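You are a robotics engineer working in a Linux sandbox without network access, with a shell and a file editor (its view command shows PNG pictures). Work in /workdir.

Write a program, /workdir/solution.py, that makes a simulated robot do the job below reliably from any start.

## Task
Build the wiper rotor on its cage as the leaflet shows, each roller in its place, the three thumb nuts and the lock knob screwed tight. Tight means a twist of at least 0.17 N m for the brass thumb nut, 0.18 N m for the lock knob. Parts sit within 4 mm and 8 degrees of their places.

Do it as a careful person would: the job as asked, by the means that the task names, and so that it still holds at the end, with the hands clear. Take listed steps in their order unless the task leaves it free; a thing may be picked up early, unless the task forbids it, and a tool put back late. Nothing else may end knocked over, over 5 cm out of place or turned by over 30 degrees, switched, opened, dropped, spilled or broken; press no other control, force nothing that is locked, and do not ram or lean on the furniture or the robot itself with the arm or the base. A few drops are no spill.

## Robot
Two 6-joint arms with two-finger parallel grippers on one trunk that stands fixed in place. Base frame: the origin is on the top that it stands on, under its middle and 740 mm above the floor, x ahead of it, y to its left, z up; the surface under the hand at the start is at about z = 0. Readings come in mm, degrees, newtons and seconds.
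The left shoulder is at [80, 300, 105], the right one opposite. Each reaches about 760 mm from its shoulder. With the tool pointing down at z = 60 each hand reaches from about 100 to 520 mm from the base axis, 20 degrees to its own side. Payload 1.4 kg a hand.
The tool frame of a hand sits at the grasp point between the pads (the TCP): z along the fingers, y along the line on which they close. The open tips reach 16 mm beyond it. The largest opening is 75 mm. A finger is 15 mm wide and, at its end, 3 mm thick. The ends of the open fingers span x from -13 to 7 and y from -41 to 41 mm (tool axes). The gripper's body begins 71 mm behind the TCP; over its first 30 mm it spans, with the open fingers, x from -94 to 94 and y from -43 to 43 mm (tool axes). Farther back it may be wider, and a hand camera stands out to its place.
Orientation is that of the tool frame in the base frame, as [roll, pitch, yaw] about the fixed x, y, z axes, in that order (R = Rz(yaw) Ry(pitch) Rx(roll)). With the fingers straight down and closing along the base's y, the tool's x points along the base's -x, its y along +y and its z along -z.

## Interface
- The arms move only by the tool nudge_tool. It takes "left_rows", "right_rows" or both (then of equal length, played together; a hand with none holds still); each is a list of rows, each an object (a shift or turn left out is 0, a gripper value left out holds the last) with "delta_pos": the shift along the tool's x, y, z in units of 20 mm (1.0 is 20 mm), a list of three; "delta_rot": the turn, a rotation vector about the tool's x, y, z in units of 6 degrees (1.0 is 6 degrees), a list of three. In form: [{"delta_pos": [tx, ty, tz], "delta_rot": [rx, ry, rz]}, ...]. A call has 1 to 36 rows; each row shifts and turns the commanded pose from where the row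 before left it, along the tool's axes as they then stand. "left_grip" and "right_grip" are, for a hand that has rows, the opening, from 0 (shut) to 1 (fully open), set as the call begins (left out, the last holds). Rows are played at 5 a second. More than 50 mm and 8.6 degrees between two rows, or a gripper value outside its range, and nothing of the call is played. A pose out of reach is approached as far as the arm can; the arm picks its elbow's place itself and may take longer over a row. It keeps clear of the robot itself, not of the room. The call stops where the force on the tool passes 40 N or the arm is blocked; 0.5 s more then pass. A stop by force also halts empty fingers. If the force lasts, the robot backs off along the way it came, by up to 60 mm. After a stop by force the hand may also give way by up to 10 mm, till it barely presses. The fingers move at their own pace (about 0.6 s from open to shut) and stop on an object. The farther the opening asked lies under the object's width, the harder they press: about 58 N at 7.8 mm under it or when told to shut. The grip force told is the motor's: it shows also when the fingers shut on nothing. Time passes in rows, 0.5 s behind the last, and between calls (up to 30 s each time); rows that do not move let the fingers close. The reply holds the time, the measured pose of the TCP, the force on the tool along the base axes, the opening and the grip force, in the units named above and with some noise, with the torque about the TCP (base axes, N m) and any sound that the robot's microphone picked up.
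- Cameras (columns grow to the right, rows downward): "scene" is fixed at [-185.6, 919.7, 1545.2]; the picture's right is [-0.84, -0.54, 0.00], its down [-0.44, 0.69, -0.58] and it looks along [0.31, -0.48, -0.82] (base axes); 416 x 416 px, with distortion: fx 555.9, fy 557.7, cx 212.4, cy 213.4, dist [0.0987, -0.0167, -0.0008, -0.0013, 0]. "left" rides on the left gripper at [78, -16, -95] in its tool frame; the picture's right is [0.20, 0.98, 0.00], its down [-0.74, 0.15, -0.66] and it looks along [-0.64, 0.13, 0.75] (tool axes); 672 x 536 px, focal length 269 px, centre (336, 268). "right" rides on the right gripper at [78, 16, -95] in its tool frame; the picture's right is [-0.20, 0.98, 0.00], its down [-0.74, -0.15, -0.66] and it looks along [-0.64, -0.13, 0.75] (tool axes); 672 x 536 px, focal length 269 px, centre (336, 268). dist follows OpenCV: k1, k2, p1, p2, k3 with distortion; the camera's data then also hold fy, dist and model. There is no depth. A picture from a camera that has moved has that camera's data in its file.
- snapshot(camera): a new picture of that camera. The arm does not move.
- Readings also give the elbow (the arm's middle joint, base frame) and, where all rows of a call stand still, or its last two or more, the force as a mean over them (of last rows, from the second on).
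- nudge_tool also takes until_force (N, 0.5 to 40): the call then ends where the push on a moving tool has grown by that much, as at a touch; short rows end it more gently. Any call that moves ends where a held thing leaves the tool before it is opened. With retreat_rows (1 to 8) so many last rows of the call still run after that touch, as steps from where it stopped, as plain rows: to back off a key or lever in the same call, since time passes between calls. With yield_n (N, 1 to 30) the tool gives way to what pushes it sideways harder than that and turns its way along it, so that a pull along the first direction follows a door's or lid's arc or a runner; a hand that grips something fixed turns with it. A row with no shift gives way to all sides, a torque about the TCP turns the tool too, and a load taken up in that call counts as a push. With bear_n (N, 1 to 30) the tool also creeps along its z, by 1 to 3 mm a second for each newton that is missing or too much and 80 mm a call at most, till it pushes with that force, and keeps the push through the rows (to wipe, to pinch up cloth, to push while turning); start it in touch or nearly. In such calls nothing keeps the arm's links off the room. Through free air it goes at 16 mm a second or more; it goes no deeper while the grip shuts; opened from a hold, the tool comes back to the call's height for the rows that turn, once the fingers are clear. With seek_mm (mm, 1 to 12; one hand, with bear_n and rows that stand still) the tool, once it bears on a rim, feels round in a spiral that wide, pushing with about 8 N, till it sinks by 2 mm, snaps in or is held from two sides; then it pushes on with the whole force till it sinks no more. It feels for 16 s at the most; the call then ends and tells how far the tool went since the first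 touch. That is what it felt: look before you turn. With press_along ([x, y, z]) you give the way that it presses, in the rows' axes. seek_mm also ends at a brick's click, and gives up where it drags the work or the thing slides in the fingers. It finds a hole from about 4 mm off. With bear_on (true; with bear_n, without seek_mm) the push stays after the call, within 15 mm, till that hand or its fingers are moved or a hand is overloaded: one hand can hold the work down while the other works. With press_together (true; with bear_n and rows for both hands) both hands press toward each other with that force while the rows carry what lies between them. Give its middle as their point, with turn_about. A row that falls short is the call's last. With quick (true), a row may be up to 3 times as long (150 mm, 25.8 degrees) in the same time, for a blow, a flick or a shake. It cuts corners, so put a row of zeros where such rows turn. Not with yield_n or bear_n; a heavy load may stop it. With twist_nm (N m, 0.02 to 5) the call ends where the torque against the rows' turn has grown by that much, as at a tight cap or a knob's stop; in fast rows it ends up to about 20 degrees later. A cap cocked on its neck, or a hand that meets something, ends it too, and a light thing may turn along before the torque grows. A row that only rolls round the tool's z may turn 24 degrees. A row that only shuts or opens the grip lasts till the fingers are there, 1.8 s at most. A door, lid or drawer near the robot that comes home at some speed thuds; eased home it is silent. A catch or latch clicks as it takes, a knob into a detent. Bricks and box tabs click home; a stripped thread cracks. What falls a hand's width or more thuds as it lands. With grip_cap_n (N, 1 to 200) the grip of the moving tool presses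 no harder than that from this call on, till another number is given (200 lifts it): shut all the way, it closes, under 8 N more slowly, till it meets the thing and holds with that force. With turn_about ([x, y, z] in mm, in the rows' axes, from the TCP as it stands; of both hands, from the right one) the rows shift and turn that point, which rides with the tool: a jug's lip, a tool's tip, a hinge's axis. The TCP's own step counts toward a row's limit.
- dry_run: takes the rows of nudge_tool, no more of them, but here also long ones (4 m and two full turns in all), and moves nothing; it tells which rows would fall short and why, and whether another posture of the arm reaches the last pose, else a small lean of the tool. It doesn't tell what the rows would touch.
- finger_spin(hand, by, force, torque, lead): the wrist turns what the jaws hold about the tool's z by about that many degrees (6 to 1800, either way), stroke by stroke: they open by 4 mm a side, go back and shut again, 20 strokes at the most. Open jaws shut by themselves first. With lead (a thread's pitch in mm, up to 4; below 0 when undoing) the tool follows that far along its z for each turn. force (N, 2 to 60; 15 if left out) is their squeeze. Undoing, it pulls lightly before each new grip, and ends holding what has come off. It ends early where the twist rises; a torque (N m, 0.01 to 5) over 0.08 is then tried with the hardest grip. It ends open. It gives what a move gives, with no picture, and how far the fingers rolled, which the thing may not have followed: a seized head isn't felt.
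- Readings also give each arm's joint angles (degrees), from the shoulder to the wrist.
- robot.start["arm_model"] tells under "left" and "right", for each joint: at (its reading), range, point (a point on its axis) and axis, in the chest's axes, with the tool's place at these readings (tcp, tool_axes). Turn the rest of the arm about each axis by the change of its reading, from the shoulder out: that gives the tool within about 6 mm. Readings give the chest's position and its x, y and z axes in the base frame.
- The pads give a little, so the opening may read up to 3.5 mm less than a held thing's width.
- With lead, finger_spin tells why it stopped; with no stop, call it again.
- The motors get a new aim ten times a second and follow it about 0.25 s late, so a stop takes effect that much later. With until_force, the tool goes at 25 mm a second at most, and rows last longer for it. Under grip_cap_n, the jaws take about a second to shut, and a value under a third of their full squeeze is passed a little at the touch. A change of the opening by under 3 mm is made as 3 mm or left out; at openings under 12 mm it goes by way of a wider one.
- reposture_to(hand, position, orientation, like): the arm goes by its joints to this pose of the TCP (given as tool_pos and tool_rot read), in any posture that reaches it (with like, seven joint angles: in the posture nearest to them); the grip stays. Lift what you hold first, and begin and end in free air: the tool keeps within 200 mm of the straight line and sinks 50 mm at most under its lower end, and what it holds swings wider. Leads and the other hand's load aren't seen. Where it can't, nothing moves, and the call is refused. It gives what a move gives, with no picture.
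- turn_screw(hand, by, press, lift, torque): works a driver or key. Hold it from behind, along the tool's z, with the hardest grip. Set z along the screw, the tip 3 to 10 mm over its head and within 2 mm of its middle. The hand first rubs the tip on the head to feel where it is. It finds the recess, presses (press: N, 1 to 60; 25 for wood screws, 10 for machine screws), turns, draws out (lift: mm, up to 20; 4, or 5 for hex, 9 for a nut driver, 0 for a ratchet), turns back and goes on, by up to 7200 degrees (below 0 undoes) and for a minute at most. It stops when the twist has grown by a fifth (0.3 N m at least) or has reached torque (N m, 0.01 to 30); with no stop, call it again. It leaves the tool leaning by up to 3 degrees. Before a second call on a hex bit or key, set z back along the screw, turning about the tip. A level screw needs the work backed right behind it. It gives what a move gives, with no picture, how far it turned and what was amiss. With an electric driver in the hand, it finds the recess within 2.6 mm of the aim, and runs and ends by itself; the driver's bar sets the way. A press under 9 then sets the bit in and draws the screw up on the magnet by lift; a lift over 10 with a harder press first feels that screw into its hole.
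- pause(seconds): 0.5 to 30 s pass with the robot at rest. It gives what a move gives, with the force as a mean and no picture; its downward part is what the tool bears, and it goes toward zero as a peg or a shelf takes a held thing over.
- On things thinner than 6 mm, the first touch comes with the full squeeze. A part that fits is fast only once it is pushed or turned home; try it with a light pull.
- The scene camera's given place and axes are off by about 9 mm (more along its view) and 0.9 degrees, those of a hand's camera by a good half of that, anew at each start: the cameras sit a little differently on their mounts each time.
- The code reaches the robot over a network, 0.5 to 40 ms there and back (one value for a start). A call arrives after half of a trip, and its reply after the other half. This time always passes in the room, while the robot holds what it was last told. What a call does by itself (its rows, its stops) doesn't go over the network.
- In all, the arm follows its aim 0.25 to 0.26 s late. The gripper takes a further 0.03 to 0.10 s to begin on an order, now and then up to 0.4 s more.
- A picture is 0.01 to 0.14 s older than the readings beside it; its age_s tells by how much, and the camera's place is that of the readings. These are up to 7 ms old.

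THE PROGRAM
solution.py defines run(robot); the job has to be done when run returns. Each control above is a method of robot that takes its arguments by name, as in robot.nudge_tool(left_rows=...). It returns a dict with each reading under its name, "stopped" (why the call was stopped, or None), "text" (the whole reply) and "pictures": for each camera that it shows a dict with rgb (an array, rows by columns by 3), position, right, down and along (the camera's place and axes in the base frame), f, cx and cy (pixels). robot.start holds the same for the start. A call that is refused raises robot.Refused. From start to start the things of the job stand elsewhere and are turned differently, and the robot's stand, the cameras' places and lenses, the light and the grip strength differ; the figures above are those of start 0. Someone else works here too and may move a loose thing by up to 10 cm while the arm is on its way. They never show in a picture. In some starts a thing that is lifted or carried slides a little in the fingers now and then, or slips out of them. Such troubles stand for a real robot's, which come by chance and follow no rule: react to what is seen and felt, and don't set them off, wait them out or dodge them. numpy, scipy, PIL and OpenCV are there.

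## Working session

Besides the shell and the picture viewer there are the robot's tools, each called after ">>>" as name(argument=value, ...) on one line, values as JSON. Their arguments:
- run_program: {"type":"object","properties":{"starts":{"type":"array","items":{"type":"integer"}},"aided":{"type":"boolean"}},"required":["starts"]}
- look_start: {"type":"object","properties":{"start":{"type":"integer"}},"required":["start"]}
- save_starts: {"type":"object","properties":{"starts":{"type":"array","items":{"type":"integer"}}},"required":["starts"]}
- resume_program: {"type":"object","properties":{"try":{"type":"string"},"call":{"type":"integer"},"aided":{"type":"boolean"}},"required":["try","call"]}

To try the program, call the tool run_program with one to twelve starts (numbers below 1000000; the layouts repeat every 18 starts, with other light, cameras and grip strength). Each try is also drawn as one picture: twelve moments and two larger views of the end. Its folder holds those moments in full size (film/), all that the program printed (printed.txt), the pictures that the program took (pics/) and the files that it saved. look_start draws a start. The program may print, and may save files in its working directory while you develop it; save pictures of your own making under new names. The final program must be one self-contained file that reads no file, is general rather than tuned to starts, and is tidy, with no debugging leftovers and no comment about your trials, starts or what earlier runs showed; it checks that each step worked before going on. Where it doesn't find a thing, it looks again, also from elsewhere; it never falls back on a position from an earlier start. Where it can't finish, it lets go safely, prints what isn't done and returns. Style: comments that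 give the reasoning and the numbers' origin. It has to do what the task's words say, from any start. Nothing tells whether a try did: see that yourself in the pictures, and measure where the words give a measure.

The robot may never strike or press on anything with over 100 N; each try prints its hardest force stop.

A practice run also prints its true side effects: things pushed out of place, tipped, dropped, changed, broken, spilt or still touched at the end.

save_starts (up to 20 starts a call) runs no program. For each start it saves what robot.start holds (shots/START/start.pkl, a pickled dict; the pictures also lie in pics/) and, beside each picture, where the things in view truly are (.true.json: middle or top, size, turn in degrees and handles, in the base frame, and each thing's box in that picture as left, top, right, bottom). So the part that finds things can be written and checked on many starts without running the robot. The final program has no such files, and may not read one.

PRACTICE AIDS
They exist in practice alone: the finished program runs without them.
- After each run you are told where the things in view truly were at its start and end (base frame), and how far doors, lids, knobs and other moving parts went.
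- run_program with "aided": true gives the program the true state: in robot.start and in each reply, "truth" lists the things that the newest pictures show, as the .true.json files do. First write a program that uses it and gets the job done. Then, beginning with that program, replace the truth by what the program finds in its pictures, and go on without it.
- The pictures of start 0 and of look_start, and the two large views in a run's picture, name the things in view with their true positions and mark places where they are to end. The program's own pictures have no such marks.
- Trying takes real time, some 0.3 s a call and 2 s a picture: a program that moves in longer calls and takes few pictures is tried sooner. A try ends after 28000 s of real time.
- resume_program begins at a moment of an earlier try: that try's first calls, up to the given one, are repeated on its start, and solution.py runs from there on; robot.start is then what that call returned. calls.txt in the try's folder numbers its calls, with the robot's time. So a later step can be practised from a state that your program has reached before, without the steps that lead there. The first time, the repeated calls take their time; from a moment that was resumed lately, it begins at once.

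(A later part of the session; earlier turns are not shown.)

```bash
cd /workdir; cat src/e_move.py src/f_calib.py
```

```text
# ---------------------------------------------------------------- keeping clear of things


def surface(thing, spacing=5.0):
    """Points all over a thing, in the world."""
    rings = []
    for x, y, radius, bottom, top, bore in thing.shape.solids:
        levels = np.linspace(bottom, top, int((top - bottom) / spacing) + 2)
        lids = [(r, z) for r in np.arange(bore, radius - 2, spacing) for z in (bottom, top)]
        for r, z in [(radius, z) for z in levels] + lids:
            rings.append(circle(r, z, (x, y), max(6, int(2 * np.pi * r / spacing)))[:, :3])
    return apply(thing.T, np.vstack(rings))


def limb_balls(arm, q):
    """The arm behind the gripper as a row of balls: their middles in the world and their radii."""
    places, axes, T = arm.chain(arm.true_joints(q))
    limbs = [(places[0] - Z * 90, places[0], 50), (places[1], places[2], 45), (places[2], places[3], 45),
             (places[3], places[4], 42), (places[4], places[4] + 55 * arm.side * axes[4], 35),
             (places[4], apply(T, [-44, 0, -110]), 34),
             (apply(T, [-15, 0, -125]), apply(T @ arm.told_mount, [0, 0, -25]), 12)]
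    middles = [np.linspace(a, b, int(np.linalg.norm(b - a) / (0.6 * r)) + 2) for a, b, r in limbs]
    return apply(arm.foot(), np.vstack(middles)), np.repeat([r for _, _, r in limbs], [len(m) for m in middles])


CAMERA_BOX = box((-16, 16), (-16, 16), (2, -36))  # in the camera's frame
TIP_FACES, ROOT_FACES, CARRIAGE_FACES, CAMERA_FACES = map(faces, (FINGER_TIP, FINGER_ROOT, CARRIAGE, CAMERA_BOX))


def outside(planes, points):
    """How far the nearest point is from a convex body, at the least."""
    return (points @ planes[:, :3].T + planes[:, 3]).max(axis=1).min(initial=99.0)


def balls(*rods):
    """Rows of balls (x, y, z, radius) along rods, each given by its two ends and its radius."""
    return np.vstack([np.c_[np.linspace(a, b, count), np.full(count, radius)] for a, b, radius in rods
                      for count in [int(math.dist(a, b) / max(0.6 * radius, 9)) + 2]])


# The robot keeps its hands out of some room round its own body.  These sizes, and those in from_robot, are fitted
# to where dry_run draws the line; they give it to about 8 mm.  They are for the right hand, in its tool frame.
FINGER_BALLS = balls(((8, 5, 17), (9, 25, -41), 0), ((-7, 5, 17), (-60, 25, -41), 0), ((2, 19, -65), (-90, 19, -65), 11))
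HAND_BALLS = balls(*[((-8, y, -80), (-85, y, -80), 16) for y in (31, -31)], ((-44, 0, -110), (-44, 0, -166), 34),
                   ((85, 25, -112), (90, 16, -116), 14), ((0, 5, -111), (76, 10, -105), 11))
TRUNK_LEAN = np.array([-0.28, 0, 1])


def from_robot(arm, q, gap):
    """How far the hand stays outside the room that the robot keeps free round itself.  The other arm counts as parked."""
    places, axes, T = arm.chain(q)
    finger, above = FINGER_BALLS + [0, gap / 2, 0, 0], 60 * arm.side * axes[4]
    hand = np.vstack([finger, finger * [1, -1, 1, 1], HAND_BALLS * [1, -arm.side, 1, 1]])
    wrist = balls((places[3], places[4], 32), (places[3] + above, places[4] + above, 38))
    points, radii = np.vstack([apply(T, hand[:, :3]), wrist[:, :3]]), np.r_[hand[:, 3], wrist[:, 3]]
    # How far each point is beyond the sides and the top of an arm's foot (a box) and of the trunk's (a drum).
    x, y, z = points.T
    feet = [abs(x - 60) - 34, abs(abs(y) - 300) - 104, z - 57], [np.hypot(x, y) - 49, z - 48]
    away = [np.linalg.norm(np.maximum(beyond, 0), axis=0) + np.minimum(np.max(beyond, axis=0), 0) for beyond in feet]
    away.append(from_line(points, np.array([21, 0, 50]), np.array([-243, 0, 700])) - 18)
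    for shoulder, pivot, elbow in (places[:3], arm.parked[:3] * [1, -1, 1]):
        away += [from_line(points, 2 * shoulder - pivot, pivot) - 44, from_line(points, pivot, elbow) - 42]
    return (np.array(away) - radii).min()


class Obstacles:
    """Points on everything that a hand has to keep clear of."""

    def __init__(self, points):
        self.points = np.vstack(points)
        self.nudge = 0.0  # by how much the fingertips may push things aside
        self.tree = cKDTree(self.points)

    def from_gripper(self, arm, T, gap):
        """The least distance of gripper and camera from things; for all but the fingertips also from the table."""
        near = self.points[self.tree.query_ball_point(apply(T, [0, 0, -60]), 170)]
        local = apply(inv(T), near)
        folded = np.c_[local[:, 0], abs(local[:, 1]) - gap / 2, local[:, 2]]
        camera = T @ arm.told_mount
        return min(outside(TIP_FACES, folded) + self.nudge, outside(ROOT_FACES, folded), outside(CARRIAGE_FACES, local),
                   outside(CAMERA_FACES, apply(inv(camera), near)),
                   apply(camera, CAMERA_BOX)[:, 2].min(), apply(T, np.vstack(gripper_outline(gap)[2:]))[:, 2].min())

    def from_limbs(self, arm, q):
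        middles, radii = limb_balls(arm, q)
        moving = slice(8, None)  # the first balls are the arm's foot and shoulder
        return min((self.tree.query(middles[moving], distance_upper_bound=150)[0] - radii[moving]).min(),
                   (middles[moving, 2] - radii[moving]).min())

    def from_arm(self, arm, q, gap):
        return min(self.from_gripper(arm, arm.tool(q), gap), self.from_limbs(arm, q), from_robot(arm, q, gap) + 7)

    def clearance(self, arm, q, gap, load=None):
        """The least distance of the arm, and of a load given by points in the tool frame, from things and table."""
        T = arm.tool(q)
        least = min(self.from_arm(arm, q, gap), apply(T, [0, 0, 16])[2])
        if load is not None:
            load = apply(T, load)
            least = min(least, self.tree.query(load, distance_upper_bound=60)[0].min(), load[:, 2].min())
        return least


# ---------------------------------------------------------------- moving a hand

# Shoulder, elbow and wrist angles that carry the hand about 250 and 370 mm above the table.
HIGH_POSTURES = np.array([[-5.0, 80, 85], [-20, 80, 70]])
# A joint's turn by one degree moves the hand by about so many mm.
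LEVER = np.array([7.0, 7, 6, 4.5, 3.5, 2.5])


def span(q0, q1):
    return float(np.linalg.norm((q1 - q0) * LEVER))


def eased(count):
    """Shares of a way that begin and end slowly, so that the trailing arm neither cuts corners nor swings."""
    rows = np.arange(count)
    pace = np.minimum(np.minimum(rows, rows[::-1]) * 0.4 + 0.25, 1)
    return np.cumsum(pace) / pace.sum()


class Hand:
    def __init__(self, robot, name):
        self.robot, self.name = robot, name
        start = robot.start
        picture = start["pictures"][name]
        camera = pose(picture["position"], np.array([picture["right"], picture["down"], picture["along"]]).T)
        self.arm = Arm(1 if name == "left" else -1, inv(self.told_pose(start)) @ camera)
        self.note(start)
        # Rows go on from the last commanded pose, which no reading gives; "aim" keeps track of it.
        self.aim = self.q.copy()
        self.lag = np.zeros(6)  # by how much the aim has to lead the readings
        self.opening = self.gap
        self.held = None  # a Thing whose pose is in the tool frame
        self.refused = []  # postures that have not worked out in the present step

    def told_pose(self, reply):
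        roll, pitch, yaw = reply[self.name + "_tool_rot"]
        return pose(reply[self.name + "_tool_pos"], rmat(Z * yaw) @ rmat(Y * pitch) @ rmat(X * roll))

    def note(self, reply):
        self.reply = reply
        # The tool's pose is read to 0.1 mm, which is finer than the joints' own readings of 0.1 degrees.
        self.q = self.arm.read_joints(self.told_pose(reply))
        if self.q is None:
            self.q = np.delete(np.array(reply[self.name + "_joint angles"], float), 2)
        self.gap = reply[self.name + "_finger_gap"]
        self.force = np.array(reply.get(self.name + "_mean force", reply[self.name + "_contact_force"]), float)
        self.torque = np.array(reply[self.name + "_ft_torque"], float)

    @property
    def tool(self):
        return self.arm.tool(self.q)

    @property
    def goal(self):
        """The world pose that the tool was last sent to."""
        return self.arm.tool(self.aim - self.lag)

    def holds(self):
        """Whether shut fingers have a part between them: all parts read 17 mm or more, the rods 8."""
        return self.gap > 12

    def look(self):
        picture = self.robot.snapshot(camera=self.name)["pictures"][self.name]
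        return View(self.arm, self.q, self.gap, picture)

    def length(self, q0, q1):
        """The way between two postures as a share of the longest row, 50 mm or 8.6 degrees, less a margin."""
        step = between(self.arm.read_pose(q0), self.arm.read_pose(q1))
        return max(np.linalg.norm(step[:3]) / 49, np.linalg.norm(step[3:]) / 8.45)

    def rows(self, goals):
        poses = [self.arm.read_pose(q) for q in [self.aim] + [q + self.lag for q in goals]]
        steps = [inv(a) @ b for a, b in zip(poses, poses[1:])]
        return {self.name + "_rows": [{"delta_pos": (s[:3, 3] / 20).tolist(), "delta_rot": (rvec(s) / 6).tolist()} for s in steps]}

    def play(self, goals, opening=None, **options):
        """Sends the hand through joint readings, one a row.  Returns why it ended early, or None."""
        if opening is not None:
            self.opening = opening
            options[self.name + "_grip"] = float(np.clip(opening / 75, 0, 1))
        goals = [q for a, b in zip([self.aim - self.lag] + goals, goals) for q in np.linspace(a, b, 2 + int(self.length(a, b)))[1:]]
        for first in range(0, len(goals), 36):
            some = goals[first:first + 36]
            aims = [self.aim] + [q + self.lag for q in some]
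            try:
                self.note(self.robot.nudge_tool(**self.rows(some), **options))
            except self.robot.Refused as refusal:
                return str(refusal)
            self.aim = aims[-1]
            short = re.search(r".*(out of reach|short by).*", self.reply["text"])
            why = self.reply["stopped"] or (short and short.group(0))
            if short:
                self.refused.append(goals[-1])
            if why:
                # The command is left about where the tool got to on its way.
                way = np.vstack([np.linspace(a, b, 20) for a, b in zip(aims, aims[1:])])
                self.aim = self.q if "the measured one" in why else min(way, key=lambda q: span(q, self.q))
                return why
        return None

    def allowed(self, goals):
        """Whether the robot will go through these readings.  Where they come near its body, it is asked."""
        if min(from_robot(self.arm, q, self.opening) for q in goals) > 25:
            return True
        some = [goals[i] for i in np.unique(np.linspace(0, len(goals) - 1, 36).round().astype(int))]
        return "short" not in self.robot.dry_run(**self.rows(some))["text"]

    def still(self, rows):
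        return [self.aim - self.lag] * rows

    def move(self, goals, opening=None):
        why = self.play(goals, opening)
        if why:
            raise Failed(f"the {self.name} arm was stopped: {why}")

    def grip(self, opening):
        self.move(self.still(4), opening)

    def joint_rows(self, q0, q1):
        # A row may have 50 mm and 8.6 degrees.  A part is carried at half that pace, so as not to fling it.
        longest = 48 if self.held is None else 24
        for count in range(int(span(q0, q1) / 80) + 2, 400):
            goals = [q0 + share * (q1 - q0) for share in eased(count)]
            poses = [self.arm.read_pose(q) for q in [q0] + goals]
            steps = np.array([between(a, b) for a, b in zip(poses, poses[1:])])
            if np.linalg.norm(steps[:, :3], axis=1).max() < longest and np.linalg.norm(steps[:, 3:], axis=1).max() < 8.4:
                return goals

    def line_rows(self, T, step):
        """Readings along the straight line to the world pose T; None if the arm cannot follow it."""
        start = self.goal
        twist = between(start, T)
        count = int(max(np.linalg.norm(twist[:3]) / step, np.linalg.norm(twist[3:]) / 4)) + 1
        goals = [self.arm.solve(twisted(start, twist * (i + 1) / count), 0.3) for i in range(count)]
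        return None if any(q is None for q in goals) else goals

    def line(self, T, step=12.0):
        goals = self.line_rows(T, step)
        if goals is None:
            raise Failed(f"the {self.name} arm cannot follow a straight line from here")
        self.move(goals)

    def posture(self, T):
        q = self.arm.solve(T, 0.3)
        if q is None:
            raise Failed(f"the {self.name} arm cannot reach far enough")
        return q

    def route(self, target, obstacles, gap, margin=25.0):
        """The corners of a short way in joint space that keeps the margin, save near its two ends."""
        start = self.aim - self.lag
        load = None if self.held is None else surface(self.held, 8)
        ends = [(q, obstacles.clearance(self.arm, q, gap, load)) for q in (start, target)]
        known = {}

        def free(a, b):
            def allowed(q):
                needed = min([margin] + [clear - 1.5 + margin / 200 * span(q, end) for end, clear in ends])
                return obstacles.clearance(self.arm, q, gap, load) >= needed
            key = a.tobytes() + b.tobytes()
            if key not in known:
                way = np.linspace(a, b, int(span(a, b) / 20) + 2)[1:]
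                known[key] = all(map(allowed, way[2::5])) and all(map(allowed, way))
            return known[key]

        def raised(share, height, posture):
            q = start + share * (target - start)
            q[1:4] += height * (posture - q[1:4])
            return q

        lifts = [(0.2, HIGH_POSTURES[0])] + [(height, posture) for posture in HIGH_POSTURES for height in (0.4, 0.7, 1)]
        ways = [[]] + [[raised(share, *lift)] for share in np.linspace(0, 1, 5) for lift in lifts]
        ways += [[raised(a, *first), raised(1 - b, *second)] for a in (0, 0.2) for b in (0, 0.2)
                 for first in lifts for second in lifts]
        # In a tight corner the hand first has to back out, straight up or along its fingers; likewise at the other end.
        exits = [[out for T in [self.arm.tool(q)] for by in (Z, -T[:3, 2], Z - T[:3, 2]) for length in (45, 90)
                  for out in [self.arm.solve(shifted(T, unit(by) * length))] if out is not None and free(q, out)]
                 for q in (start, target)]
        ways.sort(key=lambda way: sum(map(span, [start] + way, way + [target])))
        # Where none of these will do, ways by chance may.
        chance = np.random.default_rng(0)

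        def detour():
            middle = [raised(share, *lifts[chance.integers(7)]) + chance.normal(0, chance.choice([1, 100]) / LEVER)
                      for share in np.sort(chance.random(chance.integers(1, 3)))]
            first, last = ([out[chance.integers(len(out))]] if out else [] for out in exits)
            return first + middle + last

        for way in ways + [detour() for _ in range(400)]:
            if all(room(q) > 1 and q[2] > 32 for q in way) and all(map(free, [start] + way, way + [target])):
                return way + [target]
        return None

    def travel(self, target, obstacles, opening=None, then=()):
        """Goes to a posture by a free way, provided that the robot will also go on to the postures in "then"."""
        gap = max(self.gap, self.opening, opening or 0)
        corners = self.route(target, obstacles, gap) or self.route(target, obstacles, gap, 12)
        if corners is None:
            self.refused.append(target)
            raise Blocked(f"there is no free way for the {self.name} arm")
        starts = [self.aim - self.lag] + corners
        rows = [q for a, b in zip(starts, corners) for q in self.joint_rows(a, b)]
        if then and opening is not None and from_robot(self.arm, then[-1], opening) < 25 and opening != self.opening:
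            self.grip(opening)
        if not self.allowed(rows + list(then)):
            self.refused.append(([target] + list(then))[-1])
            raise Blocked(f"the {self.name} arm would come too near the robot's body")
        self.settle(target, rows, opening)

    def approach_rows(self, q):
        """A last small swing into q that is the same each time, so that friction and play always lie alike.

        Shoulder, elbow and wrist pitch turn as they do when the hand goes down, which is what comes next.
        """
        lower = self.arm.solve(shifted(self.arm.tool(q), -Z * 3), -5)
        sense = np.ones(6) if lower is None else np.where(lower < q, -1.0, 1.0)
        sense[[0, 4, 5]] = 1
        back = q - sense * np.minimum([0.9, 0.7, 0.9, 0.9, 1.0, 1.0], np.maximum(np.where(sense > 0, q - LOW, HIGH - q) - 0.5, 0))
        return sense, [back, back] + [back + share * (q - back) for share in (0.4, 0.7, 0.9, 1, 1)]

    def settle(self, q, rows=(), opening=None):
        """Plays the rows, then swings into q.  Returns the twist by which the tool missed it."""
        sense, swing = self.approach_rows(q)
        # Coming in like that, each joint stays about a third of a degree short of its command.
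        self.lag = 0.33 * sense
        self.move(list(rows) + swing, opening)
        # What is left over is mostly a drift of the command; booking it so takes it out of the next move.
        self.aim = self.q + self.lag
        return between(self.tool, self.arm.tool(q))


# ---------------------------------------------------------------- calibration

# What a calibrated arm still misses in a single picture (mm and degrees).
SLACK = np.array([0.4, 0.4, 0.4, 0.08, 0.08, 0.08])


def blobs(mask, least):
    count, _, stats, middles = cv2.connectedComponentsWithStats(mask)
    return [middles[i] for i in range(1, count) if stats[i, cv2.CC_STAT_AREA] >= least]


def find_dots(view):
    """The pixels of the red and the yellow dot and the jig's pose that they give, or None.

    Brown rollers, brass nuts and the leaflet's drawings have like colours, so a pair counts only at about
    the right distance and with the grey plate round both dots.
    """
    reds, yellows, grey = blobs(view.coloured("red dot"), 8), blobs(view.coloured("yellow dot"), 8), view.coloured("grey")
    apart = DOTS["red"] - DOTS["yellow"]
    plate = np.vstack([circle(14, 10, DOTS[name])[:, :3] for name in ("red", "yellow")]
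                      + [polygon([(0, -72), (55, -72), (55, 72), (0, 72)], 10, 10)[:, :3]])
    best, found = 0.7, None
    for pair in ([red, yellow] for red in reds for yellow in yellows):
        a, b = view.on_level(pair, 10)
        scale = np.linalg.norm(a - b) / np.linalg.norm(apart)
        if not 0.8 < scale < 1.25:
            continue
        turn = rmat(Z * (heading(a - b) - heading(apart)))
        T = pose((a + b) / 2 - turn @ (DOTS["red"] + DOTS["yellow"]) / 2 * [scale, scale, 1], turn)
        pixel, _ = view.locate(apply(T, plate * [scale, scale, 1]))
        score = grey[pixel].mean()
        if score > best:
            best, found = score, (np.array(pair), T)
    return found


def error_rows(function, errors):
    """The twist of a pose for a unit change of each of the arm's errors."""
    here = function(errors)
    return np.array([between(here, function(errors + step)) for step in 0.01 * np.eye(len(errors))]).T / 0.01


def calibrate_on_dots(arm, sightings):
    """The first, rough fit of the arm's errors: to the middles of two dots in each picture."""
    dots = np.array([DOTS["red"], DOTS["yellow"]])
    index = np.arange(len(arm.errors))
    for noise in (20, 10, 5, 3, 2, 1.5, 1.5):
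        equations = Equations(len(index))
        equations.expect(index, ERROR_MEAN - arm.errors, ERROR_SPREAD)
        for view, pixels in sightings:
            def seen(errors):
                view.T = arm.camera(view.q, errors)
                return view.project(dots)[0].ravel()
            rows = np.array([seen(arm.errors + step) - seen(arm.errors) for step in 0.01 * np.eye(len(index))]).T / 0.01
            missed = pixels.ravel() - seen(arm.errors)
            equations.add(index, rows, missed, 1 / (noise ** 2 + missed ** 2))
        arm.errors = arm.errors + equations.solve()


def fingers_in(view):
    """The two fingers as things, where the calibration puts them."""
    return [Thing("finger", finger_shape(sign), view.tool @ pose(Y * sign * view.gap / 2)) for sign in (1, -1)]


def calibrate_on_edges(arm, views, finger_views, jig, reaches):
    """Fits the arm's errors, along with each picture's slack, to the edges of the jig and of the fingers."""
    own = np.arange(len(arm.errors))
    slack_index = len(own) + np.arange(6 * len(views)).reshape(-1, 6)
    chains = [error_rows(lambda e: arm.camera(view.q, e), arm.errors) for view in views]
    for reach in reaches:
        equations = Equations(len(own) + slack_index.size)
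        equations.expect(own, ERROR_MEAN - arm.errors, ERROR_SPREAD)
        for view, chain, index in zip(views, chains, slack_index):
            view.update(view.slack)
            equations.expect(index, -view.slack, SLACK)
            match = Match(view, jig, reach)
            rows = -match.rows(view.eye)
            equations.add(np.r_[own, index], np.c_[rows @ chain, rows], match.offset, match.weights())
        for view in finger_views:
            to_world = np.kron(np.eye(2), view.tool[:3, :3])
            for finger in fingers_in(view):
                match = Match(view, finger, 2 * reach, masked=False)
                equations.add(own[MOUNT], -match.rows(view.eye) @ to_world, match.offset, match.weights())
        step = equations.solve()
        arm.errors = arm.errors + step[own]
        for view, index in zip(views, slack_index):
            view.slack = view.slack + step[index]
    for view in views:
        view.update(view.slack)
```

```bash
cd /workdir; cat src/g_survey.py src/h_find.py
```

```text
# ---------------------------------------------------------------- the first look round

# The camera looks straight down from about 420 mm; the first joint then sweeps it over the table.
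SURVEY_POSTURE = np.array([0.0, -3, 82, 86, 50, 90])
SURVEY_SWINGS = np.arange(-125, 44, 28)


def sweep(swings):
    return [SURVEY_POSTURE + [swing, 0, 0, 0, 0, 0] for swing in swings]


def raise_hand(hand):
    """Straight up from the start, where the fingers may hang between the rods; the tool leans as reach demands."""
    T = hand.goal
    hand.line(pose([T[0, 3], T[1, 3], 240], tool_turn(0, 22)))


def first_obstacles(hand, other):
    """Before the table is known, all of it counts as high as the rods, and its far side as a wall (the leaflet)."""
    x, y = np.mgrid[-200:700:12, -900:900:12].reshape(2, -1)
    lid = np.c_[x, y, np.full(x.size, ROD_TOP)][np.hypot(x - 60, abs(y) - 300) > 190]
    y, z = np.mgrid[-900:900:12, 180:400:12].reshape(2, -1)
    wall = np.c_[np.full(y.size, 600), y, z]
    # The first joints' zero errors of a few degrees turn each arm's idea of the base frame, so the trunk counts thicker.
    others = [trunk_points(22), apply(inv(other.arm.foot()), arm_points(other.arm, other.q, other.gap))]
    return Obstacles([apply(hand.arm.foot(), points) for points in [lid, wall] + others])


def trunk_points(extra=0.0):
    """The trunk in the base frame: a pole that leans back, on a round foot."""
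    foot, pole = (surface(Thing("trunk", Shape([drum(radius + extra, 0, top)]), np.eye(4)), 8) for radius, top in ((48, 35), (26, 700)))
    return np.vstack([foot, pole + pole[:, 2:] * (TRUNK_LEAN - Z)])


# The thin plate that the left arm stands on, in the base frame.
FOOT_PLATE = np.mgrid[24:97:6, 201:400:6, 1:2].reshape(3, -1).T


def arm_points(arm, q, gap):
    """Points all over an arm and its hand, in the world."""
    middles, radii = limb_balls(arm, q)
    skin = unit(box((-1, 0, 1), (-1, 0, 1), (-1, 0, 1)))
    corners = np.vstack(gripper_outline(gap) + [apply(arm.told_mount, CAMERA_BOX)])
    gripper = ((corners[:, None] + corners[None, ::3]) / 2).reshape(-1, 3)
    return np.vstack([(middles[:, None] + radii[:, None, None] * skin).reshape(-1, 3), apply(arm.tool(q), gripper)])


def pictures_from(hand, postures, obstacles, opening):
    """Pictures from those of the postures that the hand can get to."""
    views = []
    for q in postures:
        try:
            hand.travel(q, obstacles, opening)
        except Blocked:
            continue
        views.append(hand.look())
    return views


def jig_postures(hand, obstacles, count):
    """Postures from which the jig shows above the fingers, as unlike each other as can be, in a short round."""
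    chance = np.random.default_rng(1)
    middle, found = apply(inv(hand.arm.foot()), Z * 10), []
    for q in chance.uniform([-30, -25, 40, 25, 45, -105], [66, 50, 130, 85, 135, 105], (30000, 6)):
        jig = apply(inv(hand.arm.read_pose(q) @ hand.arm.told_mount), middle)
        if (150 < jig[2] and np.linalg.norm(jig) < 400 and abs(jig[0]) < 0.7 * jig[2] and -0.65 < jig[1] / jig[2] < -0.2
                and obstacles.clearance(hand.arm, q, 75) > 35):
            found.append(q)
        if len(found) == 80:
            break
    chosen = [hand.q]
    for _ in range(min(count, len(found))):
        chosen.append(max(found, key=lambda q: min(span(q, c) for c in chosen)))
    postures = [chosen.pop(0)]
    while chosen:
        postures.append(chosen.pop(int(np.argmin([span(postures[-1], q) for q in chosen]))))
    return postures[1:]


def place_arm(arm, views):
    """Puts the arm roughly into the jig's frame, by the dots in the views."""
    sightings = [(view, dots) for view in views for dots in [find_dots(view)] if dots]
    places = np.array([T[:2, 3] for _, (_, T) in sightings])
    apart = np.linalg.norm(places[:, None] - places, axis=2)
    best = np.minimum(apart, 80).sum(axis=1).argmin()
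    T = sightings[best][1][1]
    arm.placement = inv(pose([T[0, 3], T[1, 3], 0], T[:3, :3])) @ arm.placement
    calibrate_on_dots(arm, [(view, pixels) for (view, (pixels, _)), far in zip(sightings, apart[best]) if far < 80])
    for view in views:
        view.update()


def look_round(hand, other):
    """Surveys the table with shut fingers, which hide least, then calibrates the arm on close views of the jig."""
    views = []
    for swings in (SURVEY_SWINGS, SURVEY_SWINGS[:1:-1] - 14, SURVEY_SWINGS + 7):
        views += pictures_from(hand, sweep(swings), first_obstacles(hand, other), 0)
        if not any(map(find_dots, views)):
            continue
        place_arm(hand.arm, views)
        obstacles = first_obstacles(hand, other)
        close = pictures_from(hand, jig_postures(hand, obstacles, 8), obstacles, 75)
        views += close
        hand.travel(PARKED, obstacles)
        place_arm(hand.arm, views)
        calibrate_on_edges(hand.arm, views, [], PLATE, (6, 5, 4, 3))
        calibrate_on_edges(hand.arm, views, close, JIG, (4, 3, 3, 2, 2))
        # A sound calibration puts four in five of the jig's edges within a pixel of where they show.
        if share_of([Match(view, JIG, 2) for view in close], 1) > 0.6:
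            return views
    raise Failed(f"the {hand.name} arm could not be calibrated on the jig")


# ---------------------------------------------------------------- finding things on the table


class Patch:
    """A grid of cells over a piece of the table."""

    CELL = 3.0

    def __init__(self, low, high):
        self.x, self.y = np.mgrid[low[0]:high[0]:self.CELL, low[1]:high[1]:self.CELL]
        self.free = np.ones(self.x.shape, bool)  # where parts can be

    def from_above(self, view, image, z):
        """What an image of the view holds where each cell shows at the height z; 0 outside it."""
        lens = np.array([[view.f, 0, view.centre[0]], [0, view.f, view.centre[1]], [0, 0, 1]])
        back = inv(view.T)
        H = lens @ np.c_[back[:3, 1] * self.CELL, back[:3, 0] * self.CELL, apply(back, [self.x[0, 0], self.y[0, 0], z])]
        depth = H[2, 0] * np.arange(self.x.shape[1]) + H[2, 1] * np.arange(self.x.shape[0])[:, None] + H[2, 2]
        return cv2.warpPerspective(image, H, self.x.shape[::-1], flags=cv2.INTER_NEAREST | cv2.WARP_INVERSE_MAP) * (depth > 30)

    def count(self, views, colour, z):
        """For each cell, how many views see it at the height z, and how many of them see the colour there."""
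        marks = np.array([self.from_above(view, view.open * (1 + view.coloured(colour)), z) for view in views])
        return (marks > 0).sum(axis=0), (marks == 2).sum(axis=0)

    def near(self, at, radius):
        return np.hypot(self.x - at[0], self.y - at[1]) < radius

    def seen_from(self, T):
        """The cells' x and y in the frame T."""
        return np.moveaxis(apply(inv(T), np.dstack([self.x, self.y, 0 * self.x])), -1, 0)[:2]

    def within(self, T, across, along):
        """The cells in a rectangle of the frame T."""
        x, y = self.seen_from(T)
        return (x > across[0]) & (x < across[1]) & (y > along[0]) & (y < along[1])

    def relief(self, views):
        """How high things may stand on each cell: wherever a picture shows the mat, its line of sight is empty."""
        levels = np.array([4, 11, 18, 27, 37, 50, 65, 85, 110, 140, 175, 210, 250, 290])
        seen, empty = np.swapaxes([self.count(views, "mat", z) for z in levels], 0, 1)
        # Shiny parts mirror the mat now and then, so of many pictures a few may disagree.
        return np.r_[0, levels[1:], 330][np.cumprod(empty <= seen // 8, axis=0).sum(axis=0)]

    def points(self, height):
        """Points on the tops and the walls of a map of heights."""
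        height = ndimage.maximum_filter(height, 2)[::2, ::2]
        x, y, lowest = self.x[::2, ::2], self.y[::2, ::2], ndimage.minimum_filter(height, 3)
        points = [np.c_[x[height > 0], y[height > 0], height[height > 0]]]
        for z in range(3, 330, 7):
            wall = (lowest < z) & (z < height)
            points.append(np.c_[x[wall], y[wall], np.full(wall.sum(), z)])
        return np.vstack(points)

    def spots(self, votes, patterns, count):
        """The best places for any of the patterns (parts at the origin): votes on its face, and none just round it."""
        size = int((patterns[0].kind.size + 8) / self.CELL)
        cells = np.mgrid[-size:size + 1, -size:size + 1].reshape(2, -1).T * self.CELL
        scores = []
        for pattern in patterns:
            face = on_face(pattern, cells).reshape(2 * size + 1, -1)
            away = ndimage.distance_transform_edt(~ndimage.binary_fill_holes(face), self.CELL)
            halo = (away > 3.5) & (away < 9.5)
            scores.append(cv2.filter2D(votes, -1, face / face.sum() - 0.7 * halo / halo.sum()))
        score, which = np.max(scores, axis=0), np.argmax(scores, axis=0)
        peaks = np.argwhere((score == ndimage.maximum_filter(score, 7)) & (score > 0.2))
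        best = sorted(map(tuple, peaks), key=lambda cell: -score[cell])[:count]
        return [shifted(patterns[which[cell]].T, [self.x[cell], self.y[cell], 0]) for cell in best]


def face_level(part):
    """The height at which a part's colour shows best: flanks mirror the mat, faces that look up do not."""
    if part.upright:
        return part.middle[2] + part.kind.face - part.kind.waist
    low, high = part.heights()
    return low + min(0.75 * (high - low), 25)


def on_face(part, places):
    """Which of the places the part covers, as seen from straight above."""
    return part.hides(np.c_[places, np.full(len(places), -20.0)], part.middle + Z * 1e5)


def colour_share(part, views):
    """How much of a part has its colour in the views: of its face or, as that may glare, of its whole skin."""
    places = part.middle[:2] + grid(part.kind.size, 2)
    places = places[on_face(part, places)]
    regions = np.c_[places, np.full(len(places), face_level(part))], surface(part, 4)
    shares = [max(view.coloured(part.kind.colour)[pixel][clear].mean() for pixel, clear in spots)
              for view in views for spots in [[view.locate(points) for points in regions]] if all(clear.any() for _, clear in spots)]
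    return float(np.median(shares)) if shares else 0.0


def likeness(share, part, views):
    """How like the part the pictures look, from 0 to 1: by the share of its edges that show, and by its colour."""
    return share * (0.4 + 0.6 * colour_share(part, views))


def behind_arm(view, arm, point):
    """Whether an arm hides a point: the camera's own up to the elbow, or the other one, which is parked."""
    own = arm is view.arm
    middles, radii = limb_balls(arm, view.q if own else PARKED)
    return (from_line(middles, view.eye, point) < radii - 8)[:16 if own else None].any()


def good_views(thing, views, count=5):
    """The views that show most of a thing, from near by."""
    points, arms = surface(thing, 9), {view.arm for view in views}
    shares = [view.locate(points)[1].mean() * (not any(behind_arm(view, arm, thing.at) for arm in arms)) for view in views]
    ranked = sorted(zip(shares, views), key=lambda pair: np.linalg.norm(pair[1].eye - thing.at) / (pair[0] + 0.01) ** 3)
    return [view for share, view in ranked if share > 0.6][:count]


ON_TABLE = np.array([8, 8, 0.5, 0.01, 0.01, 20])  # how far off a first guess of a part on the table may be
ANYHOW = np.array([8, 8, 8, 10, 10, 20])


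def on_plate(at):
    return -80 < at[0] < 75 and abs(at[1]) < 85


def examine(part, views, others):
    """Fits a part, from a rough pose, to the views.  Returns its likeness and the part as fitted."""
    kind, views = part.kind, good_views(part, views)
    # One picture may take a part that lies for one that stands, or the other way round.
    if len(views) < (1 if part.upright else 2):
        return 0.0, part
    # The ring often leans on its stand, and what has fallen onto the jig may lean on the cage.
    leaning = kind is RING or on_plate(part.middle)
    spread = ANYHOW if leaning else ON_TABLE
    share, part = fit(part, around(part.T, 6, 3), views, spread, others, reaches=(10, 8, 6, 5, 4, 3, 2) if kind is RING else (4, 3, 2, 2))
    if kind in (RING, COUPLING):
        share, part = fit(part, [part.T @ pose(turn=rmat(Z * by)) for by in range(0, kind.period, 5)], views, spread, others)
    return likeness(share, part, views) * (1 if len(views) > 1 else 0.85), part


def candidates(kind, tilt, views, patch, others):
    """Parts of a kind that may rest on the patch with this tilt, each with its likeness."""
    whole_turn = 180 if kind.either_way else 360
    turns = range(0, whole_turn, 15) if tilt % 180 else range(0, 120, 10) if kind is SPIDER else [0]
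    patterns = [kind.resting(Z * 7 * (kind is RING), rmat(Z * turn) @ rmat(-Y * tilt)) for turn in turns]
    level = face_level(patterns[0])
    plate = patch.within(np.eye(4), (-80, 75), (-85, 85))
    seen, hits = np.where(plate, patch.count(views, kind.colour, level + 10), patch.count(views, kind.colour, level))
    votes = patch.free * hits / np.maximum(seen, min(2, len(views)))
    parts = [kind.at(T) for T in patch.spots(votes, patterns, kind.count + 4)]
    return [examine(kind.at(shifted(part.T, Z * 10 * on_plate(part.middle))), views, others) for part in parts]


def overlap(a, b):
    return np.linalg.norm((a.middle - b.middle)[:2]) < 0.6 * (min(a.kind.radius, 28) + min(b.kind.radius, 28))


def find_parts(wanted, views, patch, known, fallen=False):
    """Finds as many as it can of the wanted parts (a list of kinds); the best fit wins where two lie at one place."""
    scored = [pair for kind in KINDS if kind in wanted for tilt in (kind.tilts if fallen else [0])
              for pair in candidates(kind, tilt, views, patch, [JIG] + known)]
    found = []
    for score, part in sorted(scored, key=lambda pair: -pair[0]):
        missing = wanted.count(part.kind) > sum(other.kind is part.kind for other in found)
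        if score > 0.55 and missing and not any(overlap(part, other) for other in found + known):
            part.score = score
            found.append(part)
    return found


def base_frame(hands):
    """Where the robot's base truly lies in the world, by the two shoulders."""
    left, right = (apply(hand.arm.foot(), hand.arm.shoulder) for hand in hands)
    turn = rmat(Z * (heading(left - right) - 90))
    return pose((left + right) / 2 * [1, 1, 0] - turn @ [60, 0, 0], turn)


def fixed_points(views, patch, base, parts):
    """Points on everything that stays where it is: the robot, the jig, the ring's stand, the leaflet and the like."""
    height = patch.relief(views)
    # The jig and the robot have models of their own.  Beside its feet the robot hides the mat, and behind them the table ends.
    known = patch.within(np.eye(4), (-92, 86), (-97, 97)) | patch.within(base, (-900, 125), (-900, 900))
    for part in parts:
        known |= patch.near(part.at, part.kind.radius + 10)
    height[~ndimage.binary_opening((height > 0) & ~known, np.ones((3, 3)))] = 0
    # Where no mat shows behind a thing, the relief is as high as can be.  But only the leaflet, at the far side, is
    # tall, and it leans back from its foot by 30 degrees (taken as 27).
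    seen, hits = patch.count(views, "white", 8)
    ahead, aside = patch.seen_from(base)
    tall, strip = (height > 60) & (ahead > 450), ((aside - aside.min()) // 25).astype(int)
    foot = ndimage.minimum_filter1d(ndimage.minimum(np.where(tall, ahead, 999), strip, range(strip.max() + 1)), 3)
    height = np.minimum(height, np.where(tall, 6 + 2 * (ahead - foot[strip]), 60 * (seen > 0)))
    # The ring's stand is a white rectangle with rails 12 mm high; the ring hides some of it.
    white = ndimage.binary_opening((hits > 0.6 * seen) & ~patch.within(np.eye(4), (-85, 80), (-90, 90)), np.ones((2, 2)))
    for part in parts:
        if part.kind is not RING:
            white &= ~patch.near(part.at, part.kind.radius + 5)
    labels, _ = ndimage.label(ndimage.binary_dilation(white | (patch.count(views, "tan", 15)[1] > 0.5 * seen), iterations=2))
    for number, cells in enumerate(ndimage.find_objects(labels), 1):
        own = white & (labels == number)
        if own.sum() > 30 and 70 < max(labels[cells].shape) * patch.CELL < 220:
            height[ndimage.binary_dilation(labels == number, iterations=3)] = 0
            height[ndimage.find_objects(own.astype(int))[0]] = 12
    plate = np.mgrid[-80:76:5, -85:86:5, 3:11:7].reshape(3, -1).T
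    return [patch.points(height), plate, surface(JIG, 4), apply(base, np.vstack([trunk_points(), FOOT_PLATE, FOOT_PLATE * [1, -1, 1]]))]
```

```bash
cd /workdir; cat src/i_plan.py src/j_bench.py
```

```text
# ---------------------------------------------------------------- the steps, and the ways to do them


class Step:
    """A part's place ("seat"), and the heights of the tip and of the ledges on which it may catch on its way there."""

    def __init__(self, kind, where, seat, ledges):
        self.kind, self.seat, self.entry = kind, seat, ledges[0]
        self.name = f"the {kind.name} {where}"
        self.bottom = seat[2, 3]
        self.ledges = [z for z in ledges if z > self.bottom + 3]
        # A nut or knob drops over the plain lead-in of its stud and then rests on the thread.
        self.threaded = kind in (NUT, KNOB)
        self.rest = self.entry - LEAD_IN if self.threaded else self.bottom
        self.begun = False  # whether a hand has set out for the place with a part

    def at_height(self, z, turn=0.0):
        return shifted(self.seat, Z * (z - self.bottom)) @ pose(turn=rmat(Z * turn))


LEAD_IN = 5.5
SHAFT_TOP = SPIDER_SEAT + SPIDER.height
# The leaflet's pictures 2, 3, 5 and 6: each rod's rollers from the bottom up.  The ring (picture 4) lies halfway.
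ROLLERS = {"red": (LONG, SHORT, MEDIUM, MEDIUM), "green": (MEDIUM, MEDIUM, SHORT, LONG), "yellow": (SHORT, LONG, LONG, SHORT)}


def leaflet_steps():
    """The leaflet's pictures 2 to 11."""
    steps, tops, rod = [], dict.fromkeys(RODS, CAGE_TOP), (ROD_TOP, ROD_SHOULDER)
    for layer in range(4):
        if layer == 2:
            steps.append(Step(RING, "on the rods", pose(Z * tops["red"]), rod))
            tops = {name: z + RING.height for name, z in tops.items()}
        for name, kinds in ROLLERS.items():
            steps.append(Step(kinds[layer], f"in layer {layer + 1} of the {name} rod", pose(RODS[name] + Z * tops[name]), rod))
            tops[name] += kinds[layer].height
    steps.append(Step(SPIDER, "on the rods", pose(Z * SPIDER_SEAT), (ROD_TOP,)))
    steps += [Step(NUT, f"on the {name} rod", pose(at + Z * (SPIDER_SEAT + 6)), (ROD_TOP,)) for name, at in RODS.items()]
    shaft = (SHAFT_TOP, SPIDER_SEAT + 60.5, SPIDER_SEAT + 41.6)
    return steps + [Step(kind, "on the shaft", pose(Z * (SPIDER_SEAT + z)), shaft) for kind, z in ((DISC, 28.2), (COUPLING, 41.6), (KNOB, 61.8))]


# The last 16 mm of a finger's pad, a wedge, in the tool frame.
PAD = np.array([[x, 0, z] for z in range(17) for x in range(-20, 8) if x >= -4 - 0.93 * (16 - z)], float)


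def grip_at(at, turn):
    """The tool's pose in which the pads' lowest corner is as high as a point, and their lowest 9 mm centre on it."""
    pad = PAD @ turn.T
    lowest = pad[:, 2].min()
    return pose(at - np.r_[pad[pad[:, 2] < lowest + 9, :2].mean(axis=0), lowest], turn)


def grips_on(part, pitch, cramped=False):
    """The poses of the tool, in a part's frame, in which it can take that part with the fingers leant by pitch.

    For a cramped place there are more of them: near the part's top and, if it lies, by its two ends.
    """
    kind = part.kind
    if part.upright:
        if kind is RING:
            # Across its wall, between two holes, so that the fingers go down between the rods.
            spots = [(polar(40, b + aside), b + aside + way) for b in (60, 180, 300) for aside in (0, -18, 18) for way in (90, -90)]
        else:
            # The coupling is drawn round but is 24 mm across one way and 28 the other, in step with its hexagon.
            spots = [(np.zeros(3), b) for b in range(0, 360, 6 if cramped else 60 if kind is COUPLING else 15)]
        heights = {kind.reach, kind.reach + kind.spare * cramped}
        return [grip_at(at + Z * height, tool_turn(bearing, pitch)) for at, bearing in spots for height in heights]
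    # What has fallen over is taken across its axis, with the pads reaching 6 mm below it.
    axis = heading(part.T[:3, 2])
    at = part.middle - Z * min(6, part.middle[2] - part.heights()[0] - 2.5)
    spots = [(at, bearing) for bearing in (range(0, 360, 15) if part.tilt > 160 else (axis, axis + 180))]
    if cramped and kind.either_way:
        spots += [(at - polar(before, axis + way), axis + way) for way in (90, -90) for before in (0, 4)]
    return [inv(part.T) @ grip_at(at, tool_turn(bearing, pitch)) for at, bearing in spots]


def by_its_ends(grip):
    return abs(grip[2, 1]) > 0.7


def from_above(kind, grip):
    """A grip on a part that may go on either way up, counted from the end that is to be its top."""
    return pose(Z * kind.height, rmat(X * 180)) @ grip if kind.either_way and grip[2, 2] > 0 else grip


def width_of(part, grip):
    """How wide a part is where the fingers take it."""
    kind = part.kind
    return kind.height if by_its_ends(grip) else kind.width if part.upright or kind is SPIDER else 2 * kind.radius


def opening_for(part, grip):
    return width_of(part, grip) + 13


def spare_of(part, grip):
    """How much higher than in this grip the pads could still take a part."""
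    return max(part.kind.reach + part.kind.spare - apply(grip, PAD)[:, 2].min(), 0) * part.upright


def release_for(kind):
    return kind.width + 7


def hung_up(part):
    """Whether a loose part is on a rod or the shaft; nothing else is higher than the cage."""
    return part.heights()[0] > CAGE_TOP + 3


def hover_for(part):
    """How far above its grip the hand waits and looks, and how far it lifts: clear of the part's top and of its rod."""
    low, high = part.heights()
    tip = SHAFT_TOP if part.kind in (DISC, COUPLING, KNOB) else ROD_TOP
    return max(35, high - low - part.kind.reach + 12, (tip + 12 - low) * hung_up(part))


def comfort(q):
    """Less near a joint's limit, with a straight elbow or with a wrist that is bent far aside."""
    return min(room(q), 10) / 2 - max(55 - q[2], 0) / 4 - abs(q[4] - 90) / 12


def rate_column(hand, T, heights, gap, obstacles, least=3.0):
    """How good it is to move the tool straight up and down through these heights above T; None if it can't be done."""
    postures = []
    for height in heights:
        postures.append(hand.arm.solve(shifted(T, Z * height)))
        if postures[-1] is None or any(span(postures[-1], q) < 50 for q in hand.refused):
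            return None
    clear = 20.0
    for q in postures:
        clear = min(clear, obstacles.from_arm(hand.arm, q, gap))
        if clear < least:
            return None
    return min(map(comfort, postures)) - 40 / clear


def rate_on_table(hand, part, grip, obstacles):
    """How good a grip is for taking a part from the table or setting it down there."""
    rise = hover_for(part)
    return rate_column(hand, part.T @ grip, (0, rise / 2, rise), opening_for(part, grip), obstacles)


def pick_options(hand, part, pitch, obstacles, cramped=False):
    """The grips with which a hand can take a part, each with its rating."""
    rated = [(rate_on_table(hand, part, grip, obstacles), grip) for grip in grips_on(part, pitch, cramped)]
    return [(rating, grip) for rating, grip in rated if rating is not None]


ABOVE = 20.0  # a part comes in so far above the tip that it has to go over


def lowest_height(hand, grip, step, turn, obstacles):
    """How far down its rod the hand can take a part before the gripper or the arm comes near anything."""
    lowest = step.entry
    for z in np.linspace(step.entry, step.rest, int((step.entry - step.rest) / 7) + 2):
        q = hand.arm.solve(step.at_height(z, turn) @ grip)
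        if q is None or obstacles.from_arm(hand.arm, q, release_for(step.kind)) < 3:
            break
        lowest = z
    return lowest


def place_option(hand, grip, step, obstacles):
    """The best turn of the part for this step, with its rating, or None.  The less it has to slide by itself the better."""
    heights, rated = (ABOVE, 0, max(step.rest, step.ledges[-1] - 10) - step.entry), []
    for turn in range(0, 360, step.kind.period or 15):
        T = step.at_height(step.entry, turn) @ grip
        rating = rate_column(hand, T, heights, release_for(step.kind), obstacles)
        if rating is not None:
            # The shaft hides some of a nut from the camera if the line of sight passes it within 16 mm.
            aside = from_line(np.zeros((1, 2)), (T @ hand.arm.told_mount)[:2, 3], step.seat[:2, 3])[0]
            rated.append((rating - 0.7 * max(16 - aside, 0) * (step.kind is NUT), turn))
    return max([(rating - (lowest_height(hand, grip, step, turn, obstacles) - step.rest) / 15, turn)
                for rating, turn in sorted(rated)[-7:]], default=None)


def looking_postures(arm, target):
    """Postures in which the camera looks down at a point from 20 or 30 cm, with the fingers out of the way."""
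    for bearing in range(-180, 180, 15):
        for distance, elevation, pitch in ((190, 30, 38), (200, 45, 22), (260, 50, 20), (280, 35, 35), (330, 65, 5)):
            eye = target - distance * polar(math.cos(math.radians(elevation)), bearing, -math.sin(math.radians(elevation)))
            turn = tool_turn(bearing, pitch)
            q = arm.solve(pose(eye - turn @ arm.told_mount[:3, 3], turn), 4)
            if q is not None:
                yield q


# ---------------------------------------------------------------- the bench: what lies where


class Bench:
    """The two hands and what is known of the things on the table."""

    def __init__(self, robot):
        self.hands = [Hand(robot, "left"), Hand(robot, "right")]
        self.active = self.hands[0]  # the hand that is at work; the other one is parked
        self.base, self.fixed, self.loose, self.mounted = None, [], [], []
        self.pending = None  # the part that was last let go over its place, till it is seen to be there
        self.doubted = []  # parts that were not there when a hand came for them
        self.views = []  # the pictures taken since a hand last came for a part
        self.chance = np.random.default_rng(0)

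    def other(self, hand):
        return self.hands[hand is self.hands[0]]

    def missing(self):
        """The kinds of the parts whose place is not known."""
        known = [part.kind for part in self.loose + self.mounted + [hand.held for hand in self.hands if hand.held]]
        return [kind for kind in KINDS for _ in range(kind.count - known.count(kind))]

    def obstacles(self, hand, without=None, planning=False):
        """All that the hand has to avoid, but for one part.  In planning, the other arm counts as parked."""
        other = self.other(hand)
        points = self.fixed + [surface(part, 3.5) for part in self.loose + self.mounted + [self.pending]
                               if part is not None and part is not without]
        return Obstacles(points + [arm_points(other.arm, PARKED if planning else other.q, other.gap)])

    def table(self):
        return Patch(apply(self.base, [-150, -780, 0]), apply(self.base, [780, 780, 0]))

    def survey(self):
        """Calibrates both arms and finds the parts."""
        for hand in self.hands:
            raise_hand(hand)
        for hand in self.hands:
            hand.travel(PARKED, first_obstacles(hand, self.other(hand)))
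        views = [view for hand in self.hands for view in look_round(hand, self.other(hand))]
        self.base = base_frame(self.hands)
        self.loose = find_parts(self.missing(), views, self.table(), [])
        if self.missing():
            for hand in self.hands:
                obstacles = first_obstacles(hand, self.other(hand))
                views += pictures_from(hand, sweep(SURVEY_SWINGS[:0:-1] - 14), obstacles, 0)
                hand.travel(PARKED, obstacles)
            self.loose += find_parts(self.missing(), views, self.table(), self.loose)
        self.fixed = fixed_points(views, self.table(), self.base, self.loose)

    def park(self, hand):
        if span(hand.q, PARKED) > 30:
            hand.travel(PARKED, self.obstacles(hand))

    def go(self, hand, q, opening=None, then=()):
        """Takes a hand to a posture, with the other one parked."""
        self.park(self.other(hand))
        self.active = hand
        hand.travel(q, self.obstacles(hand), opening, then)

    def views_from(self, hand, postures):
        """Pictures from those of the postures that the hand can get to."""
        for q in postures:
            try:
                self.go(hand, q)
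            except Blocked:
                continue
            self.views.append(hand.look())
            yield self.views[-1]

    def views_of(self, target):
        """Pictures of a point from up to three sides with the active hand, then with the other."""
        for hand in (self.active, self.other(self.active)):
            obstacles, chosen = self.obstacles(hand, planning=True), []
            for q in sorted(looking_postures(hand.arm, target), key=lambda q: span(q, hand.q)):
                sight = target - hand.arm.camera(q)[:3, 3]
                # The fingers stay 90 mm high, above any part whose place is not known.
                if (len(chosen) < 3 and all(angle(sight, old) > 30 for _, old in chosen)
                        and hand.arm.tool(q)[2, 3] > 90 and obstacles.clearance(hand.arm, q, hand.gap) > 22):
                    chosen.append((q, sight))
            yield from self.views_from(hand, [q for q, _ in chosen])

    def find_in(self, patch):
        """Notes the missing parts that show on the patch in the latest views.  Returns whether all are known now."""
        # The leaflet's drawings look like parts, so whatever stands up and is wider than a part is left out.
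        relief = self.fixed[0]
        raised = cKDTree(relief[relief[:, 2] > 20, :2]).query(np.dstack([patch.x, patch.y]), distance_upper_bound=6)[0] < 5
        patch.free = ~ndimage.binary_opening(raised, np.ones((19, 19)), border_value=1)
        # What a hand has come for twice in vain is likely something else.
        false = [part for part in self.doubted if sum(overlap(part, other) for other in self.doubted) > 1]
        for part in find_parts(self.missing(), self.views, patch, self.loose + self.mounted + false, fallen=True):
            self.loose.append(part)
            # A part that the survey overlooked has got into the relief.
            self.fixed[0] = self.fixed[0][np.linalg.norm((self.fixed[0] - part.at)[:, :2], axis=1) > (part.kind.radius + 12) * part.upright]
        return not self.missing()

    def search(self, near):
        """Looks for the missing parts: round a place, then all over the table."""
        for _ in self.views_of(near * [1, 1, 0]):
            if len(self.views) > 1 and self.find_in(Patch(near - 250, near + 250)):
                return
        for hand in (self.active, self.other(self.active)):
            if list(self.views_from(hand, sweep(SURVEY_SWINGS + self.chance.uniform(-14, 14)))) and self.find_in(self.table()):
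                return
        self.doubted, self.views = [], []
        raise Lost("not to be found: " + ", ".join(kind.name for kind in self.missing()))

    def anchor(self, view, hiders):
        """Finds a picture's slack by the edges of the jig and the spider, so that it shows the tips just where they are."""
        index = np.arange(6)
        for reach in (6, 4, 3, 2):
            equations = Equations(6)
            equations.expect(index, -view.slack, 2 * SLACK)
            for thing in [PLATE, ROD_TIPS] + [part for part in self.mounted if part.kind is SPIDER]:
                match = Match(view, thing, reach, [JIG] + self.mounted + hiders)
                equations.add_edges(index, -match.rows(view.eye), match)
            view.update(view.slack + equations.solve())


# How far a part may sit from where it was thought to be in the fingers (tool axes): they centre it between
# them, but it can slide along the pads and swivel about the line between them.
IN_HAND = np.array([1.5, 0.3, 1.5, 1, 2, 1])
SLID = np.array([6, 0.5, 6, 1.5, 15, 1.5])


def gauge(bench, hand):
    """Measures where the held part is relative to the jig.  Returns the twist by which it was not where it was thought.

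    Its pose in the hand is then set so that the readings give that relation, which also takes up what the
    arm's calibration misses just here.
    """
    if not hand.holds():
        raise Failed("it has slipped out of the fingers")
    view, kind = hand.look(), hand.held.kind
    bench.anchor(view, [kind.at(view.tool @ hand.held.T)])
    guess, axes = kind.at(view.tool @ hand.held.T), view.tool[:3, :3]
    hiders = [JIG, Gripper(view.tool, view.gap)] + bench.mounted

    def fitted(spread, slides, swivels):
        starts = [view.tool @ twisted(hand.held.T, np.array([x, 0, z, 0, swivel, 0]), Z * 8) for x, z in slides for swivel in swivels]
        return fit(guess, starts, [view], spread, hiders, axes, masked=False, reaches=(4, 3, 3, 2, 2))

    share, part = fitted(IN_HAND, grid(3, 1.5), [0])
    first = share
    if share < 0.65:
        wide = fitted(SLID, grid(12, 2), range(-24, 25, 6))
        if wide[0] > max(share + 0.2, 0.6):
            share, part = wide
    LOG_("gauge", first, share, between(guess.T, part.T), view.slack)
    if share < 0.3:
        raise Failed("it does not show between the fingers as it should")
    hand.held.T = inv(hand.tool) @ part.T
    return between(guess.T, part.T)


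# The task allows 4 mm; the pictures give a part's height to about 1.5 mm.
SEATED = 3.0


def on_rod_in(bench, view, step):
    """The step's part at the height where it best fits a picture, and its likeness there."""
    bench.anchor(view, [step.kind.at(step.at_height(step.rest))])
    scored = []
    for z in np.r_[step.rest, step.bottom:step.entry + 2:2.5]:
        T = step.at_height(z)
        share, part = fit(step.kind.at(T), [T], [view], [0.3, 0.3, 1.5, 1, 1, 1], [JIG] + bench.mounted, reaches=(3, 2, 2))
        # The spider's round steps look rather like a disc, so what is not expected has to show more plainly.
        expected = bench.pending is not None and part.at[2] < step.rest + SEATED
        scored.append((likeness(share, part, [view]) - 0.18 * (not expected), part))
        if scored[0][0] > 0.8:
            break
    return max(scored, key=lambda pair: pair[0])


def seen_on_rod(bench, step):
    """The step's part as it shows on its rod or shaft, at whatever height; None if it is not there."""
    scored = []
    for view in bench.views_of(step.at_height(step.rest + step.kind.height / 2)[:3, 3]):
        scored.append(on_rod_in(bench, view, step))
        LOG_("seen", scored[-1][0], scored[-1][1].at[2] - step.rest)
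        if scored[-1][0] > 0.65 or len(scored) == 3:
            break
    score, part = max(scored, key=lambda pair: pair[0], default=(0, None))
    return part if score > 0.5 else None
```

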